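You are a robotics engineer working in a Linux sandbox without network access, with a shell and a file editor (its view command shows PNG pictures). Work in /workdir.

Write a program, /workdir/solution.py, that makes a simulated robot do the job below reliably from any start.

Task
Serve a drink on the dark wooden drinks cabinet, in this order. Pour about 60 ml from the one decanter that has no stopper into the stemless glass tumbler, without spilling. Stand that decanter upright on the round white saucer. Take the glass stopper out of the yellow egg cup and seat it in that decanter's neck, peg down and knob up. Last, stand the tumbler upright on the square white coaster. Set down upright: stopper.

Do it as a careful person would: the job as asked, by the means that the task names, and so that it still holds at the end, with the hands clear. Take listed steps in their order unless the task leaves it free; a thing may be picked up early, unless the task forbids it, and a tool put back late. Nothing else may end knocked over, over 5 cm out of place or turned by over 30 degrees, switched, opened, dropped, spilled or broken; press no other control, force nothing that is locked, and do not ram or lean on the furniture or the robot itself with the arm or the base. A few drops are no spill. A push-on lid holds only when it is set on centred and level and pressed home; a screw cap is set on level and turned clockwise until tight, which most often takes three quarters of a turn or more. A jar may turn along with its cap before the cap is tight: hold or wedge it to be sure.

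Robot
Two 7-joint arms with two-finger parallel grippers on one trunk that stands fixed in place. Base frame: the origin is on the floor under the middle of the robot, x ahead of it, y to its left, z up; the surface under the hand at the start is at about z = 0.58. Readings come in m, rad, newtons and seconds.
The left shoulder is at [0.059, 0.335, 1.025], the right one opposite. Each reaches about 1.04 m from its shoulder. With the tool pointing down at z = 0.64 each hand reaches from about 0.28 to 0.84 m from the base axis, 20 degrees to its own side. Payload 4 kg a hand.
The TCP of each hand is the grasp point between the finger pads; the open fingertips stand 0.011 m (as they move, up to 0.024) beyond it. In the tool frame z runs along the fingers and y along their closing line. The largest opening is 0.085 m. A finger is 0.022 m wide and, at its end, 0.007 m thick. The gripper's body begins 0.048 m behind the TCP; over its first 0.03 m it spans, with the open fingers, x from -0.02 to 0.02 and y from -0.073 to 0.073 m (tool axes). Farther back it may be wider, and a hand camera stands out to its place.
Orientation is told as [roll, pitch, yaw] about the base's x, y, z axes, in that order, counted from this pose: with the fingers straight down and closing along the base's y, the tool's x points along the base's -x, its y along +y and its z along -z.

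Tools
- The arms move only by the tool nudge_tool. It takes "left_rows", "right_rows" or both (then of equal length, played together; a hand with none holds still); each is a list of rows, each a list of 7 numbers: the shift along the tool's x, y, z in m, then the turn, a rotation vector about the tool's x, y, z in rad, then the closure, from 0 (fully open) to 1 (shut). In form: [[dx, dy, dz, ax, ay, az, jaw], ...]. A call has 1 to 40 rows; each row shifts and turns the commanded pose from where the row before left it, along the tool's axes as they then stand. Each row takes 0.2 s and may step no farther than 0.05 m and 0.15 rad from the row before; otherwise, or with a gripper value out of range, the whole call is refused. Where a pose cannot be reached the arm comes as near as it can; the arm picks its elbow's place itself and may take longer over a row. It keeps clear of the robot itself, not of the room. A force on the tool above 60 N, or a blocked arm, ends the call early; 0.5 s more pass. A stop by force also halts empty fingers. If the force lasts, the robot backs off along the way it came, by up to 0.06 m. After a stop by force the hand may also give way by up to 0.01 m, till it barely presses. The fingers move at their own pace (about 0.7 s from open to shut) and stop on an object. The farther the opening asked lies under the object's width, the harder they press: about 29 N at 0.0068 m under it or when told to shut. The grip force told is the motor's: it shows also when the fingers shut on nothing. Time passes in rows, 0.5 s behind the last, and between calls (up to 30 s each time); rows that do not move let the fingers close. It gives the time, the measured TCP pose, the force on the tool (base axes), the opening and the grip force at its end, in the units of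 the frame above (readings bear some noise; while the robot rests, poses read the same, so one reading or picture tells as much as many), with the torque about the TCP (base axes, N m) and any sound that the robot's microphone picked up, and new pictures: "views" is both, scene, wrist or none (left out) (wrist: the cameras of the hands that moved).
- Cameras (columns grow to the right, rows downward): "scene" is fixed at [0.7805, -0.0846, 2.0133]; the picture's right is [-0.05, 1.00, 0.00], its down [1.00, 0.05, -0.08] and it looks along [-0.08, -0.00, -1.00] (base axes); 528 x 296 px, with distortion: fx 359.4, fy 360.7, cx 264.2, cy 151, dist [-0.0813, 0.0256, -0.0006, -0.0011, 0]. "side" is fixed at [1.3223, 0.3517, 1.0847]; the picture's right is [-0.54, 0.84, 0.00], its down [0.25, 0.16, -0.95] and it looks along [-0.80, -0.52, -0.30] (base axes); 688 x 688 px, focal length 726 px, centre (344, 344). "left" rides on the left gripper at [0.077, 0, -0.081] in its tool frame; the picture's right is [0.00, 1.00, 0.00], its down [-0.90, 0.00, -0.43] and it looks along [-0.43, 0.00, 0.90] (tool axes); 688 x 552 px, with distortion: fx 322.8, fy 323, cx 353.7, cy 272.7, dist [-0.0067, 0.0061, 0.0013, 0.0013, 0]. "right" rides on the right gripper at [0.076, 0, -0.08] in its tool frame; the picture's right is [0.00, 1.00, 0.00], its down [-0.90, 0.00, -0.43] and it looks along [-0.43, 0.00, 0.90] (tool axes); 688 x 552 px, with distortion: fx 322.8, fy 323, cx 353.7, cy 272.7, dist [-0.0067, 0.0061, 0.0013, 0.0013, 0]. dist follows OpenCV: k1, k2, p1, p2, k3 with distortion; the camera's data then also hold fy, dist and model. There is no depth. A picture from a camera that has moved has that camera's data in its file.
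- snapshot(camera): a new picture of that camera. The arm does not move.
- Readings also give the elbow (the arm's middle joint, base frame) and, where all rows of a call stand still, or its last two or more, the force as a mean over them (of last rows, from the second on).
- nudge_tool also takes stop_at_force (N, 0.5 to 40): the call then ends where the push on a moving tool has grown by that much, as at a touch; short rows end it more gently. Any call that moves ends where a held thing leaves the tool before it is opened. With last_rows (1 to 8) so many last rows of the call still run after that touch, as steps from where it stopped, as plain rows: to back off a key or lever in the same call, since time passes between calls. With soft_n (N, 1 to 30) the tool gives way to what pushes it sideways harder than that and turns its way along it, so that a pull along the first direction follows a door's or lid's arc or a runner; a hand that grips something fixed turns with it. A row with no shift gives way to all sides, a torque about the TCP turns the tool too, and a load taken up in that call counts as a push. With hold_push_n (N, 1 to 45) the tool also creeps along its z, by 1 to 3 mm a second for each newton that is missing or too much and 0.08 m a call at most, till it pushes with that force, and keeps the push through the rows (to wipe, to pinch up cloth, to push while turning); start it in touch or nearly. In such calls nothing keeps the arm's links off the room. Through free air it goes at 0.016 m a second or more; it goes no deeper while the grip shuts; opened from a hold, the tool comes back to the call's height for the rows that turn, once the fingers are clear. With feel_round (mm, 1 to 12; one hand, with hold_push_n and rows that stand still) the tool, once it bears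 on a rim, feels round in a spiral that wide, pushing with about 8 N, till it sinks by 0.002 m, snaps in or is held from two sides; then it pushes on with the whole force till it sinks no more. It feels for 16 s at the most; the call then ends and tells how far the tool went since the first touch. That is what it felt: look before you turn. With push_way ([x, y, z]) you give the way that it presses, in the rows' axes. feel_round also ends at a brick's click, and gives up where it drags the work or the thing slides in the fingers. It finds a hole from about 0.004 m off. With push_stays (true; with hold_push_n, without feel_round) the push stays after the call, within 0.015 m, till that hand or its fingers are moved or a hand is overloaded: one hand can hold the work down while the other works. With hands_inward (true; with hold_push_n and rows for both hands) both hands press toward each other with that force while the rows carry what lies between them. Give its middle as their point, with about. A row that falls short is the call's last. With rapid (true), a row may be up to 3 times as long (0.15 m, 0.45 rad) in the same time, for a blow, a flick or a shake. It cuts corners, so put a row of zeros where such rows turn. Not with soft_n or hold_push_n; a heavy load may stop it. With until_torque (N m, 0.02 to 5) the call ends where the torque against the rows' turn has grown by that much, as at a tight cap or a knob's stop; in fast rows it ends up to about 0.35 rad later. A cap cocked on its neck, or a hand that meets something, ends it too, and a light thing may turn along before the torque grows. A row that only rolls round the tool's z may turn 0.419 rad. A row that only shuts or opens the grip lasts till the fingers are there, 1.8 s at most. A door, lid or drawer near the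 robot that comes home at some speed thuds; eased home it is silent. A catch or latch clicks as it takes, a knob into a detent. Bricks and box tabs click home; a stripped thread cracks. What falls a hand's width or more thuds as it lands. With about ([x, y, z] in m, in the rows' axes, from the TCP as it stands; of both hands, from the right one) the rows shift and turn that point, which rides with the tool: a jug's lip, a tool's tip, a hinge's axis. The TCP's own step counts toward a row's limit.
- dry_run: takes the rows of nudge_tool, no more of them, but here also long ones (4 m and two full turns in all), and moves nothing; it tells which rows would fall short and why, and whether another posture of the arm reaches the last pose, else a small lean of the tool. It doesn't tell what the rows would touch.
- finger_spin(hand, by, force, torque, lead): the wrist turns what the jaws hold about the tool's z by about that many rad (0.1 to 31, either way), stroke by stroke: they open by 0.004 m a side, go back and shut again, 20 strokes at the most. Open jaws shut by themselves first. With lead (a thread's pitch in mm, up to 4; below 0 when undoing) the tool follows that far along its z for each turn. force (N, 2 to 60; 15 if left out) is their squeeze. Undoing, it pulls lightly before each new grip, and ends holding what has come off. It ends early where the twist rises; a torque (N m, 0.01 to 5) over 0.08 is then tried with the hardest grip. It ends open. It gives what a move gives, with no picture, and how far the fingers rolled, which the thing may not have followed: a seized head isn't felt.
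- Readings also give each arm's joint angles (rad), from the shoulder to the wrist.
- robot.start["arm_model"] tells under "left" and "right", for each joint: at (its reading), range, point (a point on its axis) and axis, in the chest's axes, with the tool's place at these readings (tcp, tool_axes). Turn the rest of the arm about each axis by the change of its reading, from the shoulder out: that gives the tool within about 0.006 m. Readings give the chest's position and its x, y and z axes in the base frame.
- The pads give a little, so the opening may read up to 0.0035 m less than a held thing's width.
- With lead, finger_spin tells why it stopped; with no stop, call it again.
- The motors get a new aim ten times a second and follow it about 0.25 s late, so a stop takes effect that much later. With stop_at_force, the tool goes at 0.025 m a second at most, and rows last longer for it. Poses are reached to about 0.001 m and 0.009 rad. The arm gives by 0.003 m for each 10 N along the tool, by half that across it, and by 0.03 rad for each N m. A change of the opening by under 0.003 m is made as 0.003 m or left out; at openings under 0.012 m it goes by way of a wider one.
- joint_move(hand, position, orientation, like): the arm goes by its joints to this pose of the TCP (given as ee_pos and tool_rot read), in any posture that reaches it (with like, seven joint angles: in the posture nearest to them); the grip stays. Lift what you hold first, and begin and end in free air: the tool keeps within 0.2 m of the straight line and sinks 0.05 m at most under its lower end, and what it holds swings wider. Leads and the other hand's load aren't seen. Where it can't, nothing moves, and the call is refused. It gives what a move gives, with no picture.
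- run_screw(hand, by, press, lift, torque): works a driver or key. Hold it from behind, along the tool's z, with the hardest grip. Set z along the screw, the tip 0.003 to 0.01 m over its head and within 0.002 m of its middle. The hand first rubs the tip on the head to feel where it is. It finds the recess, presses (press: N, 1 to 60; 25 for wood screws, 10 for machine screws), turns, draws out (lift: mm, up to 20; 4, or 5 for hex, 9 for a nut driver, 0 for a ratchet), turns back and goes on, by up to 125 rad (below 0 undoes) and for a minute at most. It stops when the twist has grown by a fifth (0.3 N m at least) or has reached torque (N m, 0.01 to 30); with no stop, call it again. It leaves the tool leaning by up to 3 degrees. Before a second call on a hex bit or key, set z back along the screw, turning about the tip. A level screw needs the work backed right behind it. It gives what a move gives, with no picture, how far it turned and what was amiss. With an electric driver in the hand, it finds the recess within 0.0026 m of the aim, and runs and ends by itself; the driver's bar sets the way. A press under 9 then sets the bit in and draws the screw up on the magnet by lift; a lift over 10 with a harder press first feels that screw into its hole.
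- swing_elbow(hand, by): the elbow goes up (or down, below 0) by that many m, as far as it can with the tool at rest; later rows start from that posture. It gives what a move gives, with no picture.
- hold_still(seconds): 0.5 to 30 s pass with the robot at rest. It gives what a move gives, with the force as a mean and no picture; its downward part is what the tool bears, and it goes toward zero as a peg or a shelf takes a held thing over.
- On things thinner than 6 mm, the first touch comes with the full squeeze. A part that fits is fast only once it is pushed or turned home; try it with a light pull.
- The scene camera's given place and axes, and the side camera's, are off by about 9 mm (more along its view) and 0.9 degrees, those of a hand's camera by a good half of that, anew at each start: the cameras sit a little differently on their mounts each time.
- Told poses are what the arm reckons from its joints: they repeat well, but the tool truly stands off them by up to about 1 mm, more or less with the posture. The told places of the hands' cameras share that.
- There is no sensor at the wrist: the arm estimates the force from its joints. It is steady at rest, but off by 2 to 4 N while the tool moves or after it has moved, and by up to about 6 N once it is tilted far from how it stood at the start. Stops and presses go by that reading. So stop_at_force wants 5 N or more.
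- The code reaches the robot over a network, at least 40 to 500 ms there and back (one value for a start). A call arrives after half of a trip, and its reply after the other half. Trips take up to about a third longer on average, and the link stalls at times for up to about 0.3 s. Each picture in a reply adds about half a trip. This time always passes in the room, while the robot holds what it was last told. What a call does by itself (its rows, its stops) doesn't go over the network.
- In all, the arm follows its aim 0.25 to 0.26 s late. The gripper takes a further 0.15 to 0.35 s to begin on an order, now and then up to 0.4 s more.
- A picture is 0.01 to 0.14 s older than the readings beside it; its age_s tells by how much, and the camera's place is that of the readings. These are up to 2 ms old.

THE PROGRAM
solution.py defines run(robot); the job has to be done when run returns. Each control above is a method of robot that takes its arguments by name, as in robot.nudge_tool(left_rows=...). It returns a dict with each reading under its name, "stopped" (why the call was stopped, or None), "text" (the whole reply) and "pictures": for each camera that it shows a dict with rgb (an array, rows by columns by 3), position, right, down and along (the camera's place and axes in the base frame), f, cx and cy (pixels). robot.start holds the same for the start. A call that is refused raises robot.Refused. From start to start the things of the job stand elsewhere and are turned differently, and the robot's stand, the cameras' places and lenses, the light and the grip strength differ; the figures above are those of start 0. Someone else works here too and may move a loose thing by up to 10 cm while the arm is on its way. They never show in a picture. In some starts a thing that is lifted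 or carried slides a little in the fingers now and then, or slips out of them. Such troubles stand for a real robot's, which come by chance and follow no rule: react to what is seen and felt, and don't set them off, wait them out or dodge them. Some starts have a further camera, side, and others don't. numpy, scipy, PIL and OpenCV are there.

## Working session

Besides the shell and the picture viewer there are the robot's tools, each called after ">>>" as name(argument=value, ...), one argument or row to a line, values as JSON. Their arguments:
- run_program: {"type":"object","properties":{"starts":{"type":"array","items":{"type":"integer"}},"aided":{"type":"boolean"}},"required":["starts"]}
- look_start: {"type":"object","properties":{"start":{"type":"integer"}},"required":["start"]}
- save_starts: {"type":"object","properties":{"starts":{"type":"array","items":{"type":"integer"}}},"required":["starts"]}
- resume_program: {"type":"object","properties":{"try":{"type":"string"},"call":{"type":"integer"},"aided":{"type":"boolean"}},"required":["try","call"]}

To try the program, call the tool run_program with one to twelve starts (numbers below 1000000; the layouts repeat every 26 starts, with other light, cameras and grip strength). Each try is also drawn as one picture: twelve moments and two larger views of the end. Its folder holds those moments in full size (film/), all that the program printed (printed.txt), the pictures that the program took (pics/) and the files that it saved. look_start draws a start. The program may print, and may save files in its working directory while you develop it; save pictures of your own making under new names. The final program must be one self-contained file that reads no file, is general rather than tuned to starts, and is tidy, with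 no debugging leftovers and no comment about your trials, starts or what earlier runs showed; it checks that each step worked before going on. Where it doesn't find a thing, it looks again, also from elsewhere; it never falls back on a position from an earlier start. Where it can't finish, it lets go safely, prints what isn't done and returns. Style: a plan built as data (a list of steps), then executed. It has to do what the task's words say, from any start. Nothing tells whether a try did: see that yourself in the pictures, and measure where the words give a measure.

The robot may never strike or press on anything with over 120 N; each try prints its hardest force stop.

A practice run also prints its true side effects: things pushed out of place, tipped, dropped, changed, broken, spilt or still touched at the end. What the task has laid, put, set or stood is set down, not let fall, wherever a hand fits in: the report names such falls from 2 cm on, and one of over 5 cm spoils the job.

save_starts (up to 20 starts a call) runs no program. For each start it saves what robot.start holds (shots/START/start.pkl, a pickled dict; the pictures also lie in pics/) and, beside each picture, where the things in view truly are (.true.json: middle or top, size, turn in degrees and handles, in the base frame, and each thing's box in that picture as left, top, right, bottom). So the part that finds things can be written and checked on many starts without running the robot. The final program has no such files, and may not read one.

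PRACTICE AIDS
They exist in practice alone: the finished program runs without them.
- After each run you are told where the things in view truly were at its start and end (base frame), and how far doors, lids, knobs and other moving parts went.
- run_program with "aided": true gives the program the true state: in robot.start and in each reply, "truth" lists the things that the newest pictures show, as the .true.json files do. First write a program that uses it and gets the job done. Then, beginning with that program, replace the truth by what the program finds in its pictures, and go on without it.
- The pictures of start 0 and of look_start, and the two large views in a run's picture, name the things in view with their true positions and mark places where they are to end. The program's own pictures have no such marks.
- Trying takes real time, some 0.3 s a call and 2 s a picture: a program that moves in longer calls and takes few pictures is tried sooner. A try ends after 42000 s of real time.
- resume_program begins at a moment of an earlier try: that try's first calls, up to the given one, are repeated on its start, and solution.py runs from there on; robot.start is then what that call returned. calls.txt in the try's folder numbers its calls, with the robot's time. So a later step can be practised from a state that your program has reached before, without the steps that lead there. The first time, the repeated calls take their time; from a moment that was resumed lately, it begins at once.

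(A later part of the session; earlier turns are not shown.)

```bash
cd /workdir && ls -la . src dev && wc -l src/*.py && cat src/a_head.py src/b_view.py
```

```text
.:
total 92
drwxr-xr-x  8 agent agent  4096 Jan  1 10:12 .
drwxr-xr-x 22 root  root   4096 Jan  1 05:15 ..
drwxr-xr-x  2 agent agent  4096 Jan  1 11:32 dev
drwxr-xr-x  2 agent agent  4096 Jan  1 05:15 pics
drwxr-xr-x 11 agent agent  4096 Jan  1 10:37 runs
drwxr-xr-x 28 agent agent  4096 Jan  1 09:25 shots
-rw-r--r--  1 agent agent 60676 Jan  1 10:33 solution.py
drwxr-xr-x  2 agent agent  4096 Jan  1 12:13 src
drwxr-xr-x  3 agent agent  4096 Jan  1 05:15 start0

dev:
total 84
drwxr-xr-x 2 agent agent 4096 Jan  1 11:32 .
drwxr-xr-x 8 agent agent 4096 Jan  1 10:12 ..
-rw-r--r-- 1 agent agent 2506 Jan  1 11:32 ba.py
-rw-r--r-- 1 agent agent 3585 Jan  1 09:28 base.py
-rwxr-xr-x 1 agent agent  388 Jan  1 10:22 build.sh
-rw-r--r-- 1 agent agent 1691 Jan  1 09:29 e1.py
-rw-r--r-- 1 agent agent 2216 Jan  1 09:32 e2.py
-rw-r--r-- 1 agent agent 2234 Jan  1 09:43 e3.py
-rw-r--r-- 1 agent agent 3070 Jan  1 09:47 e4.py
-rw-r--r-- 1 agent agent 2697 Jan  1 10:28 fake.py
-rw-r--r-- 1 agent agent  337 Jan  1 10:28 fakeall.sh
-rw-r--r-- 1 agent agent 2168 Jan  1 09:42 kin0.py
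-rw-r--r-- 1 agent agent 1865 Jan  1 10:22 logger.py
-rw-r--r-- 1 agent agent  252 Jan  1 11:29 logs.py
-rw-r--r-- 1 agent agent  713 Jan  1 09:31 mont.py
-rw-r--r-- 1 agent agent 1492 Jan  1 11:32 mounts.pkl
-rw-r--r-- 1 agent agent  691 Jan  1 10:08 truth.py
-rw-r--r-- 1 agent agent 1968 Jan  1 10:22 truth_eyes.py
-rw-r--r-- 1 agent agent 1155 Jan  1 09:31 vis0.py
-rw-r--r-- 1 agent agent 3746 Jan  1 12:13 vt.py
-rw-r--r-- 1 agent agent  830 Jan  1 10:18 world.py

src:
total 100
drwxr-xr-x 2 agent agent  4096 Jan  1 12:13 .
drwxr-xr-x 8 agent agent  4096 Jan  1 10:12 ..
-rw-r--r-- 1 agent agent  2816 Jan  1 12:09 a_head.py
-rw-r--r-- 1 agent agent 10587 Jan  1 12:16 b_view.py
-rw-r--r-- 1 agent agent  6022 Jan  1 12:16 c_things.py
-rw-r--r-- 1 agent agent  6412 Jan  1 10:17 d_arm.py
-rw-r--r-- 1 agent agent 17129 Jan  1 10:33 e_plan.py
-rw-r--r-- 1 agent agent  3922 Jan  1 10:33 f_hands.py
-rw-r--r-- 1 agent agent 10595 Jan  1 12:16 g_eyes.py
-rw-r--r-- 1 agent agent 20849 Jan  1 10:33 h_job.py
   94 src/a_head.py
  193 src/b_view.py
  110 src/c_things.py
  114 src/d_arm.py
  282 src/e_plan.py
   79 src/f_hands.py
  191 src/g_eyes.py
  423 src/h_job.py
 1486 total
"""Serve a drink on the drinks cabinet.

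The program finds the cabinet in the scene picture, surveys its top with the hand cameras and
finds each thing by the outline that its shape must have there. Every motion is tried out on a
model of the arms (reach, joint ranges, shoulder torque, clearance) before it is made. One hand
pours while the other one watches the level in the tumbler. The job itself is the list PLAN.

Lengths are in metres, in the base frame. Headings, dips, tilts and swivels are in degrees.
"""
import warnings
from collections import namedtuple
from copy import copy
from dataclasses import dataclass, field, replace
from functools import partial
from itertools import product

import cv2
import numpy as np
from scipy.optimize import least_squares
from scipy.sparse.csgraph import dijkstra
from scipy.spatial.transform import Rotation

HANDS = ("left", "right")
UP = np.array([0.0, 0.0, 1.0])
TOP = 0.58                          # height of the cabinet's top
CABINET = np.array([0.20, 0.48])    # half its depth and half its length
OPENING = 0.085                     # of a gripper


class Trouble(Exception):
    """A step cannot go on as planned."""


# ------------------------------------------------------------------------------------ geometry

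TOOL_DOWN = np.diag([-1.0, 1.0, -1.0])


def unit(v):
    return v / np.linalg.norm(v, axis=-1, keepdims=True)


def dot(a, b):
    return np.sum(a * b, axis=-1)


def apart(a, b):
    """Distance between two places, seen from above."""
    return float(np.hypot(a[0] - b[0], a[1] - b[1]))


def at_height(place, z):
    return np.array([place[0], place[1], z])


def level(heading):
    return np.array([np.cos(np.radians(heading)), np.sin(np.radians(heading)), 0.0])


def bearing(v):
    return float(np.degrees(np.arctan2(v[1], v[0])))


def turn(vector):
    return cv2.Rodrigues(np.asarray(vector, float))[0]


def turn_between(a, b):
    """Rotation vector, in the axes of a, that takes a to b."""
    return Rotation.from_matrix(np.swapaxes(a, -1, -2) @ b).as_rotvec()


def facing(heading, dip):
    """Tool axes with the fingers along the heading, dipped, closing level, the camera on top."""
    h, d = np.radians(heading), np.radians(dip)
    ch, sh, cd, sd = np.cos(h), np.sin(h), np.cos(d), np.sin(d)
    return np.array([[ch * sd, sh, ch * cd], [sh * sd, -ch, sh * cd], [cd, 0.0, -sd]])


def axes_of(angles):
    return Rotation.from_euler("xyz", angles).as_matrix() @ TOOL_DOWN


def angles_of(axes):
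    with warnings.catch_warnings():
        warnings.simplefilter("ignore")
        return Rotation.from_matrix(axes @ TOOL_DOWN).as_euler("xyz")


def ring(radius, z, count):
    a = np.linspace(0, 2 * np.pi, count, endpoint=False)
    return np.column_stack([radius * np.cos(a), radius * np.sin(a), np.full(count, z)])




# ------------------------------------------------------------------------------------ pictures

class View:
    """A picture without its distortion, with its camera, and the edges in it."""

    def __init__(self, picture, mounts, hiders=()):
        self.camera, self.mounts = picture["camera"], mounts
        self.told = np.array(picture["position"]), np.array([picture[k] for k in ("right", "down", "along")])
        self.focal = np.array([picture["f"], picture.get("fy", picture["f"])], np.float32)
        self.centre = np.array([picture["cx"], picture["cy"]], np.float32) - 0.5
        lens = np.array([[self.focal[0], 0, self.centre[0]], [0, self.focal[1], self.centre[1]], [0, 0, 1]])
        rgb = np.ascontiguousarray(picture["rgb"])
        maps = cv2.initUndistortRectifyMap(lens, np.array(picture.get("dist", np.zeros(5))), None, lens,
                                           rgb.shape[1::-1], cv2.CV_32FC1)
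        self.rgb = cv2.remap(rgb, *maps, cv2.INTER_CUBIC, borderMode=cv2.BORDER_REPLICATE)
        self.hiders, self.fields = hiders, {}
        self.mask()

    def frame(self, mount=None):
        """Place and axes (as rows) of the camera, put right by what is known of its mount."""
        mount = self.mounts[self.camera] if mount is None else mount
        position, axes = self.told
        return position + mount[3:] @ axes, turn(mount[:3]) @ axes

    @property
    def eye(self):
        return self.frame()[0]

    def project(self, points, mount=None):
        position, axes = self.frame(mount)
        local = (points - position) @ axes.T
        return local[..., :2] / np.maximum(local[..., 2:], 1e-3) * self.focal + self.centre, local[..., 2]

    @staticmethod
    def sample(image, pixels):
        flat = np.ascontiguousarray(pixels, np.float32).reshape(-1, pixels.shape[-2], 2)
        parts = [cv2.remap(image, part, None, cv2.INTER_LINEAR) for part in np.array_split(flat, 1 + len(flat) // 30000)]
        return np.concatenate(parts).reshape(pixels.shape[:-1] + image.shape[2:])

    def at(self, image, points):
        """What an image of this view shows at points, and whether they are in sight."""
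        pixels, depth = self.project(points)
        return self.sample(image, pixels), (depth > 0.02) & (depth < self.sample(self.depth, pixels))

    def mask(self):
        """Work out up to which depth nothing hides each pixel; the hiders are convex bodies, given by points."""
        self.depth = np.pad(np.full(np.subtract(self.rgb.shape[:2], 8), 9.0, np.float32), 4)
        for pixels, depth in sorted(map(self.project, self.hiders), key=lambda body: -body[1].mean()):
            if (depth > 0.01).sum() > 2:
                hull = cv2.convexHull(pixels[depth > 0.01].clip(-9000, 9000).astype(np.int32))
                cv2.fillConvexPoly(self.depth[4:-4, 4:-4], hull - 4, max(float(depth.mean()), 0.0))

    def bare(self):
        """This view as if nothing hid anything in it."""
        view = copy(self)
        view.hiders = ()
        view.mask()
        return view

    def share(self, colour):
        """How much each pixel is of this colour, from 0 to 1."""
        rgb = self.rgb.astype(np.float32)
        red, green, blue = np.moveaxis(rgb, 2, 0)
        bright = np.percentile(rgb[::4, ::4].min(axis=2), 92)
        if colour == "white":
            return np.log(np.maximum(rgb.min(axis=2), 0.25 * bright) + 25) / 0.9
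        if colour == "yellow":
            return (((np.minimum(red, 1.1 * green) - blue) / (red + 25) - 0.25) / 0.4).clip(0, 1)
        return np.interp(green / bright, (0.08, 0.2, 0.34, 0.48), (0, 1, 1, 0)).astype(np.float32)

    def field(self, colour, blur):
        """For a colour: the way in which it fades. For none: the edges' direction, as a doubled angle.

        Either is about 1 long on a clear edge.
        """
        if (colour, blur) not in self.fields:
            image = self.share(colour)[..., None] if colour else np.sqrt(self.rgb.astype(np.float32) + 12)
            if colour or not blur:
                spread = max(blur, 0.8)
                smooth = cv2.GaussianBlur(image, (0, 0), spread)
                gx, gy = (cv2.Sobel(smooth, cv2.CV_32F, a, 1 - a, scale=1 / 8) for a in (1, 0))
            if colour:
                field = -2.5 * np.hypot(spread, 1) * np.dstack([gx, gy])
            elif blur:
                field = cv2.GaussianBlur(self.field(None, 0), (0, 0), blur)
            else:
                strength = (gx * gx + gy * gy).mean(axis=2)
                floor = 4 * np.percentile(strength[::3, ::3], 40) + 0.002
                field = np.dstack([(gx * gx - gy * gy).mean(axis=2), 2 * (gx * gy).mean(axis=2)])
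                field /= np.sqrt((strength + 0.3) * (strength + floor))[..., None]
            self.fields[colour, blur] = field.astype(np.float32)
        return self.fields[colour, blur]

    def across(self, points, normals, colour, blur):
        """How well edges run through points across these normals, and whether they are in sight."""
        field, seen = self.at(self.field(colour, blur), points)
        x, y = np.moveaxis(normals @ self.frame()[1][:2].T, -1, 0)
        square = x * x + y * y + 1e-12
        if colour:
            return (field[..., 0] * x + field[..., 1] * y) / np.sqrt(square), seen
        return (field[..., 0] * (x * x - y * y) + field[..., 1] * 2 * x * y) / square, seen


class Round:
    """The outline of a round thing: walls of (height, radius); rings and a ball of (height, radius, degrees in view)."""

    def __init__(self, walls=(), rings=(), ball=None, colour=None, step=0.006):
        self.colour, self.ball = colour, ball
        self.walls = np.array([(z0 + t * (z1 - z0), r0 + t * (r1 - r0), (r1 - r0) / (z1 - z0))
                               for wall in walls for (z0, r0), (z1, r1) in zip(wall, wall[1:])
                               for t in self.shares(np.hypot(z1 - z0, r1 - r0) / step)] * 2).reshape(-1, 3)
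        self.rings = np.array([(z, r, np.radians(arc) * (t - 0.5)) for z, r, arc in rings
                               for t in self.shares(np.radians(arc) * r / step)]).reshape(-1, 3)
        self.around = np.radians(ball[2]) * (self.shares(np.radians(ball[2]) * ball[1] / step) - 0.5) if ball else None

    @staticmethod
    def shares(count):
        count = max(1, round(count))
        return (np.arange(count) + 0.5) / count

    def __call__(self, foot, up, eye):
        """For each pose: points on the outline, the outward normals there, and which of the points exist."""
        rise = dot(eye - foot, up)[:, None]
        front = eye - foot - rise * up
        far = np.linalg.norm(front, axis=1, keepdims=True) + 1e-9
        frame = np.stack([front / far, np.cross(up, front / far), up + 0 * front], axis=1)
        z, r, slope = self.walls.T
        cos = (r - slope * (z - rise)) / far
        exists = np.abs(cos) < 0.97
        sin = np.sqrt(1 - cos.clip(-1, 1) ** 2) * np.repeat([1, -1], len(z) // 2)
        parts = [((r * cos, r * sin, z), (cos, sin, -slope))]
        z, r, angle = self.rings.T
        cos, sin = np.cos(angle), np.sin(angle)
        parts.append(((r * cos, r * sin, z), ((rise - z) * cos, (rise - z) * sin, r - far * cos)))
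        if self.ball:
            (z, r, _), dip = self.ball, np.arctan2(rise - self.ball[0], far)
            normal = -np.sin(dip) * np.cos(self.around), np.sin(self.around), np.cos(dip) * np.cos(self.around)
            parts.append(((r * normal[0], r * normal[1], z + r * normal[2]), normal))
        points, normals = (np.concatenate([np.stack(np.broadcast_arrays(*part[i], far)[:3], axis=2) for part in parts], axis=1)
                           for i in (0, 1))
        exists = np.pad(exists, ((0, 0), (0, points.shape[1] - exists.shape[1])), constant_values=True)
        return foot[:, None] + points @ frame, normals @ frame, exists


class Slab:
    """The outline of a level slab with four corners. Its pose is the middle of its underside, and its heading."""

    def __init__(self, half, height, colour=None, step=0.008):
        self.colour, self.height = colour, height
        self.edge = np.array([(half[k % 2], half[1 - k % 2] * (1.9 * t - 0.95), 90 * k)
                              for k in range(4) for t in Round.shares(2 * half[1 - k % 2] / step)])

    def __call__(self, foot, ahead, eye):
        out, along, side = self.edge.T
        angle = np.arctan2(ahead[..., 1:2], ahead[..., :1]) + np.radians(side) + 0 * foot[:, :1]
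        outward = np.stack([np.cos(angle), np.sin(angle), 0 * angle], axis=2)
        tangent = np.cross(UP, outward)
        points = foot[:, None] + out[:, None] * outward + along[:, None] * tangent
        points[..., 2] += np.where(dot(eye - points, outward) > 0, 0.15, 1) * self.height
        return points, np.cross(tangent, eye - points), np.ones(angle.shape, bool)


def match(outline, foot, axis, views, coarse=0.0):
    """How well an outline shows at each of these poses, give or take so much; and how much of it is in sight."""
    total, count = 0.0, 0.0
    for view in views:
        points, normals, exists = outline(foot, axis, view.eye)
        spread = 0.5 * coarse * view.focal[0] / np.linalg.norm(points[len(points) // 2].mean(axis=0) - view.eye)
        fit, seen = view.across(points, normals, outline.colour, 2 ** round(np.log2(spread)) if spread > 0.7 else 0)
        total, count = total + np.mean(fit * (seen & exists), axis=1), count + np.mean(seen & exists, axis=1)
    return total / (count + 0.3), count


def search(score, start, steps, reach, finest=0.0003, rivals=1):
    """The best values on a grid about a start, refined. score takes values and a length for how coarse they are.

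    steps are the grid's (the first is a length), and reach tells how many of them it goes each way.
    """
    steps, results = np.array(steps, float), []
    grid = start + steps * np.array(list(product(*(range(-n, n + 1) for n in np.broadcast_to(reach, len(steps))))))
    scores = np.concatenate([score(part, steps[0]) for part in np.array_split(grid, 1 + len(grid) // 4000)])
    near = np.array(list(product(*[(-2, -1, 0, 1, 2) if len(steps) < 3 else (-1, 0, 1)] * len(steps))))
    for _ in range(rivals):
        best, step = grid[np.argmax(scores)], steps
        scores[(np.abs(grid - best) < 2.5 * steps).all(axis=1)] = -np.inf
        while step[0] > finest:
            step = step * 0.6
            fits = score(best + near * step, step[0])
            best = best + near[np.argmax(fits)] * step
        results.append((float(fits.max()), best))
    return max(results, key=lambda result: result[0])
```

```bash
cd /workdir && cat src/c_things.py src/d_arm.py
```

```text
# ------------------------------------------------------------------------------------ the things

# profile: (height, radius) from the foot up. bulk: (radius, top) of cylinders that enclose it.
# clear: how well its outline matches at least where it is in plain sight.
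Shape = namedtuple("Shape", "name profile bulk outline clear")
# How a thing is taken: the height of the grasp over its foot, how far the TCP stays short of its
# axis, the dips of the fingers, their opening before and on it, and the weight to reckon with.
Grasp = namedtuple("Grasp", "height short dips opening width weight")
KNOB = (0.05, 0.0185)               # height and radius of a stopper's knob
PEG = 0.025                         # length of its peg


def decanter_shape(height, stoppered):
    body = [(z * (height - 0.05) / 0.151, r) for z, r in (
        (0, 0.052), (0.082, 0.052), (0.105, 0.044), (0.125, 0.033), (0.151, 0.0155))]
    profile = (*body, (height - 0.014, 0.0155), (height, 0.0215))
    outline = Round([((0.008, 0.052), *profile[1:])], [(0.002, 0.048, 150), (height - 0.001, 0.021, 360)],
                    ball=(height - PEG + KNOB[0], KNOB[1], 280) if stoppered else None)
    bulk = ((0.053, 0.10), (0.04, 0.135), (0.025, height + 0.045) if stoppered else (0.022, height))
    return Shape("stoppered decanter" if stoppered else "decanter", profile, bulk, outline, 0.2)


DECANTER = decanter_shape(0.201, stoppered=False)
TUMBLER = Shape("tumbler", ((0, 0.0355), (0.092, 0.04)), ((0.04, 0.092),),
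                Round([((0.002, 0.0355), (0.092, 0.04))], [(0.001, 0.0355, 160), (0.092, 0.039, 360)]), 0.22)
STOPPER = Shape("stopper", ((0, 0.011), (PEG, 0.011), (PEG, 0.024), (0.03, 0.024), KNOB, (0.069, 0.005)),
                ((0.024, 0.032), (0.018, 0.069)), Round(rings=[(0.027, 0.024, 260)], ball=(*KNOB, 360), step=0.004), 0.25)
EGG_CUP = Shape("egg cup", ((0, 0.022), (0.062, 0.025)), ((0.025, 0.062),),
                Round([((0.003, 0.0205), (0.017, 0.01), (0.032, 0.021), (0.045, 0.0245), (0.06, 0.025))],
                      [(0.003, 0.0205, 170), (0.045, 0.0235, 100)], colour="yellow", step=0.004), 0.15)
SAUCER = Shape("saucer", ((0, 0.035), (0.017, 0.066)), ((0.066, 0.017),),
               Round(rings=[(0.0135, 0.0664, 360)], colour="white", step=0.008), 0.5)
COASTER = Shape("coaster", ((0, 0.045), (0.008, 0.045)), ((0.06, 0.008),), Slab((0.0443, 0.0443), 0.0075, "white"), 0.5)
GLASS = Shape("stemmed glass", ((0, 0.026), (0.11, 0.026)), ((0.027, 0.11),),
              Round([((0.065, 0.021), (0.11, 0.025))], [(0.002, 0.026, 360), (0.11, 0.025, 360)]), 0.22)

GRASPS = {"decanter": Grasp(0.171, 0.0, (5, 12, 20), 0.075, 0.032, 12.6),
          "stopper": Grasp(0.051, 0.006, (30, 50, 70, 88), 0.065, 0.039, 1.0),
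          "tumbler": Grasp(0.069, 0.003, (12, 25, 40), OPENING, 0.077, 3.0)}
# How high the foot of one thing stands over the foot of the thing that bears it.
SEATS = {"saucer": 0.0065, "coaster": 0.008, "egg cup": 0.037, "decanter": 0.176}


@dataclass(eq=False)
class Thing:
    shape: Shape
    foot: np.ndarray

    @property
    def name(self):
        return self.shape.name

    @property
    def height(self):
        return self.shape.profile[-1][0]


class Room:
    """What does not move, as blocks in the cabinet's frame: u toward the wall, v to the left."""

    def __init__(self, middle, heading):
        self.middle, self.heading = at_height(middle, 0.0), heading
        self.axes = np.array([level(heading), level(heading + 90), UP])
        self.blocks = [self.block(*b) for b in (
            ((0, 0), 0, CABINET, 0.0, TOP),                     # the cabinet
            ((0.708, 0), 0, (0.5, 3.0), 0.0, 3.0),              # the wall
            ((0.665, 0), 0, (0.5, 3.0), 0.98, 3.0),             # the picture on it
            ((-0.883, 0.711), 26.6, (0.45, 0.45), 0.0, 0.90))]  # the armchair
        self.blocks.append((np.array([0.035, 0, 0.38]), np.eye(3), np.array([0.14, 0.485, 0.38])))  # the robot's beam
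        self.posts = [(-0.05, 0.0, 0.06, 2.0), (0.059, 0.335, 0.06, 1.0), (0.059, -0.335, 0.06, 1.0)]

    def block(self, middle, heading, half, bottom, top):
        heading += self.heading
        return (self.place(*middle, (top + bottom) / 2), np.array([level(heading), level(heading + 90), UP]),
                np.array([*half, (top - bottom) / 2]))

    def place(self, u, v, z=TOP):
        return self.middle + np.array([u, v, z]) @ self.axes

    def inside(self, places):
        """How far places lie inside the edges of the cabinet's top."""
        return (CABINET - np.abs((places - self.middle) @ self.axes[:2].T)).min(axis=-1)

    def spots(self, step, margin):
        us, vs = (np.linspace(margin - h, h - margin, round(2 * (h - margin) / step) + 1) for h in CABINET)
        return np.array([self.place(u, v) for u in us for v in vs])

    def distance(self, points, things, cabinet=True):
        """Distance from points to the nearest piece of the room or of these things."""
        points = points.astype(np.float32)
        x, y, z = np.moveaxis(points, -1, 0).copy()
        nearest = np.full(x.shape, np.inf, np.float32)
        for middle, axes, half in self.blocks[0 if cabinet else 1:]:
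            sides = [np.abs(float(a) * x + float(b) * y + float(c) * z - float(middle @ (a, b, c))) - float(h)
                     for (a, b, c), h in zip(axes, half)]
            nearest = np.minimum(nearest, outside(*sides))
        for cx, cy, radius, top in self.posts + [(*t.foot[:2], r, t.foot[2] + h) for t in things for r, h in t.shape.bulk]:
            across = np.sqrt((x - float(cx)) ** 2 + (y - float(cy)) ** 2)
            nearest = np.minimum(nearest, outside(across - radius, z - float(top)))
        return nearest


def outside(*sides):
    """Signed distance to a body, from the signed distances to its faces."""
    deepest = sides[0]
    for side in sides[1:]:
        deepest = np.maximum(deepest, side)
    return np.sqrt(sum(np.maximum(side, 0) ** 2 for side in sides)) + np.minimum(deepest, 0)
# ------------------------------------------------------------------------------------ the arms

# Balls that cover the hand: x, y, z in the tool frame, the radius, and how far y follows the jaw.
HAND_BALLS = np.array(
    [(0, 0, z, 0.047, 0) for z in (-0.26, -0.215, -0.17, -0.125)]
    + [(0, 0, -0.085, 0.038, 0), (0.086, 0, -0.098, 0.027, 0), (-0.046, 0, -0.103, 0.026, 0)]
    + [(x, side * y, z, r, side * follows) for side in (-1, 1) for x, y, z, r, follows in (
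        (0.055, 0.026, -0.158, 0.027, 0), (0, 0.040, -0.066, 0.024, 0.25), (0, 0.014, -0.036, 0.016, 0.9),
        (0, 0.003, -0.012, 0.012, 1), (0, 0.003, 0.008, 0.012, 1))])
# Balls that cover the links: from which joint to which, how far along, and the radius.
LINK_BALLS = [(1, 3, t, 0.055) for t in (0.4, 0.6, 0.8)] + [(1, 3, 1.0, 0.066)] + [
    (3, 5, t, 0.05) for t in (0.25, 0.5, 0.75)] + [(3, 5, 1.0, 0.056)]
# Masses of the links and the hand (kg), placed the same way; 7 stands for the TCP.
LINK_MASSES = [(1, 3, 0.51, 2.33), (3, 5, 0.50, 1.61), (5, 7, 0.45, 2.18)]
SHOULDER_TORQUE = 34.8              # N m that the shoulder lifts with, reckoned by these masses


class Arm:
    """Kinematics of one arm, for many postures at a time (the first axis of every array)."""

    def __init__(self, model, chest):
        self.rest = np.array(model["at"])
        self.low, self.high = np.array(model["range"]).T
        self.points = np.vstack([model["point"], model["tcp"]]) + chest
        self.axes = unit(np.array(model["axis"]))
        self.tool = np.array(model["tool_axes"]).T
        self.skews = [np.cross(np.eye(3), axis) for axis in self.axes]
        points, axes, tool = self.forward(np.zeros((1, 7)))
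        self.upright_tool = tool[0]
        self.senses = np.sign(axes[0].sum(axis=1))
        self.shoulder = at_height(points[0, 0], points[0, 1, 2])
        self.lengths = np.diff(points[0, 1::2, 2])

    def forward(self, q):
        """Joint points with the TCP last, joint axes, and the tool's axes."""
        axes_now = np.tile(np.eye(3), (len(q), 1, 1))
        points, axes = [np.tile(self.points[0], (len(q), 1))], []
        for i, skew in enumerate(self.skews):
            a = (q[:, i] - self.rest[i])[:, None, None]
            axes.append(axes_now @ self.axes[i])
            axes_now = axes_now @ (np.eye(3) + np.sin(a) * skew + (1 - np.cos(a)) * (skew @ skew))
            points.append(points[-1] + axes_now @ (self.points[i + 1] - self.points[i]))
        return np.stack(points, 1), np.stack(axes, 1), axes_now @ self.tool

    def pose(self, q):
        points, _, tool = self.forward(np.array([q]))
        return points[0, 7], tool[0]

    def elbow_circle(self, wrist):
        """The way to the wrist, and up and left across it."""
        along = unit(wrist - self.shoulder)
        up = unit(UP - along * along[:, 2:])
        return along, up, np.cross(up, along)

    def swivel(self, q):
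        """How far the elbow stands round from its highest place, to the left above zero."""
        points = self.forward(q)[0]
        _, up, left = self.elbow_circle(points[:, 5])
        elbow = points[:, 3] - self.shoulder
        return np.degrees(np.arctan2(dot(elbow, left), dot(elbow, up)))

    def approach(self, q, position, axes, rounds=2):
        """The least joint motion to a pose, as the robot makes it; also what is left of the way."""
        for _ in range(rounds):
            points, joints, tool = self.forward(q)
            error = np.hstack([position - points[:, 7], 0.5 * np.cross(tool, axes, axis=1).sum(axis=2)])
            moves = np.concatenate([np.cross(joints, points[:, 7:] - points[:, :7]), joints], axis=2)
            square = np.swapaxes(moves, 1, 2) @ moves + 1e-5 * np.eye(6)
            q = q + (moves @ np.linalg.solve(square, error[:, :, None]))[:, :, 0]
        return q, np.abs(error).max(axis=1)

    def posture(self, position, axes, swivel, flipped):
        """Joint angles for poses, swivels and either turn of the wrist, and whether they reach."""
        upper, fore, hand = self.lengths
        wrist = position - hand * axes[:, :, 2]
        span = np.linalg.norm(wrist - self.shoulder, axis=1, keepdims=True)
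        along, up, left = self.elbow_circle(wrist)
        ahead = np.clip((span ** 2 + upper ** 2 - fore ** 2) / (2 * span), -upper, upper - 1e-4)
        s = np.radians(swivel)[:, None]
        elbow = ahead * along + np.sqrt(upper ** 2 - ahead ** 2) * (np.cos(s) * up + np.sin(s) * left)
        frame, angles = np.tile(np.eye(3), (len(position), 1, 1)), []
        for link in (elbow, wrist - self.shoulder - elbow, axes[:, :, 2]):
            x, y, z = (unit(link)[:, None] @ frame)[:, 0].T
            pair = np.column_stack([np.arctan2(y, x), np.arctan2(np.hypot(x, y), z)])
            if len(angles) == 4:
                flip = (np.cos(pair[:, 0]) < 0) != flipped
                pair[flip] = pair[flip] * [1, -1] - np.sign(pair[flip]) * [np.pi, 0]
            frame = frame @ Rotation.from_euler("ZY", pair).as_matrix()
            angles += list(pair.T)
        rest = np.swapaxes(frame, 1, 2) @ axes @ self.upright_tool.T
        q = np.column_stack(angles + [np.arctan2(rest[:, 1, 0], rest[:, 0, 0])]) * self.senses
        q, error = self.approach(q, position, axes, rounds=4)
        return q, (error < 0.002) & (span[:, 0] < upper + fore)

    def range_left(self, q):
        """Radians to the nearest end of a joint's range; a straight elbow counts as one."""
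        return np.minimum(np.minimum(q - self.low, self.high - q).min(axis=1), q[:, 3] - 0.2)

    @staticmethod
    def balls(points, tool, opening):
        """Middles and radii of the balls that cover arm and hand."""
        links = np.stack([points[:, a] + t * (points[:, b] - points[:, a]) for a, b, t, _ in LINK_BALLS], 1)
        hand = HAND_BALLS[:, :3] + np.outer(HAND_BALLS[:, 4], [0, opening / 2, 0])
        middles = np.concatenate([links, points[:, 7:] + hand @ np.swapaxes(tool, 1, 2)], axis=1)
        return middles, np.concatenate([[ball[3] for ball in LINK_BALLS], HAND_BALLS[:, 3]])

    @staticmethod
    def shoulder_torque(points, joints, weight, weight_at):
        moment = weight * (weight_at - points[:, 1])
        for a, b, t, mass in LINK_MASSES:
            moment = moment + 9.81 * mass * (points[:, a] + t * (points[:, b] - points[:, a]) - points[:, 1])
        return np.abs(dot(np.cross(moment, UP), joints[:, 1]))
```

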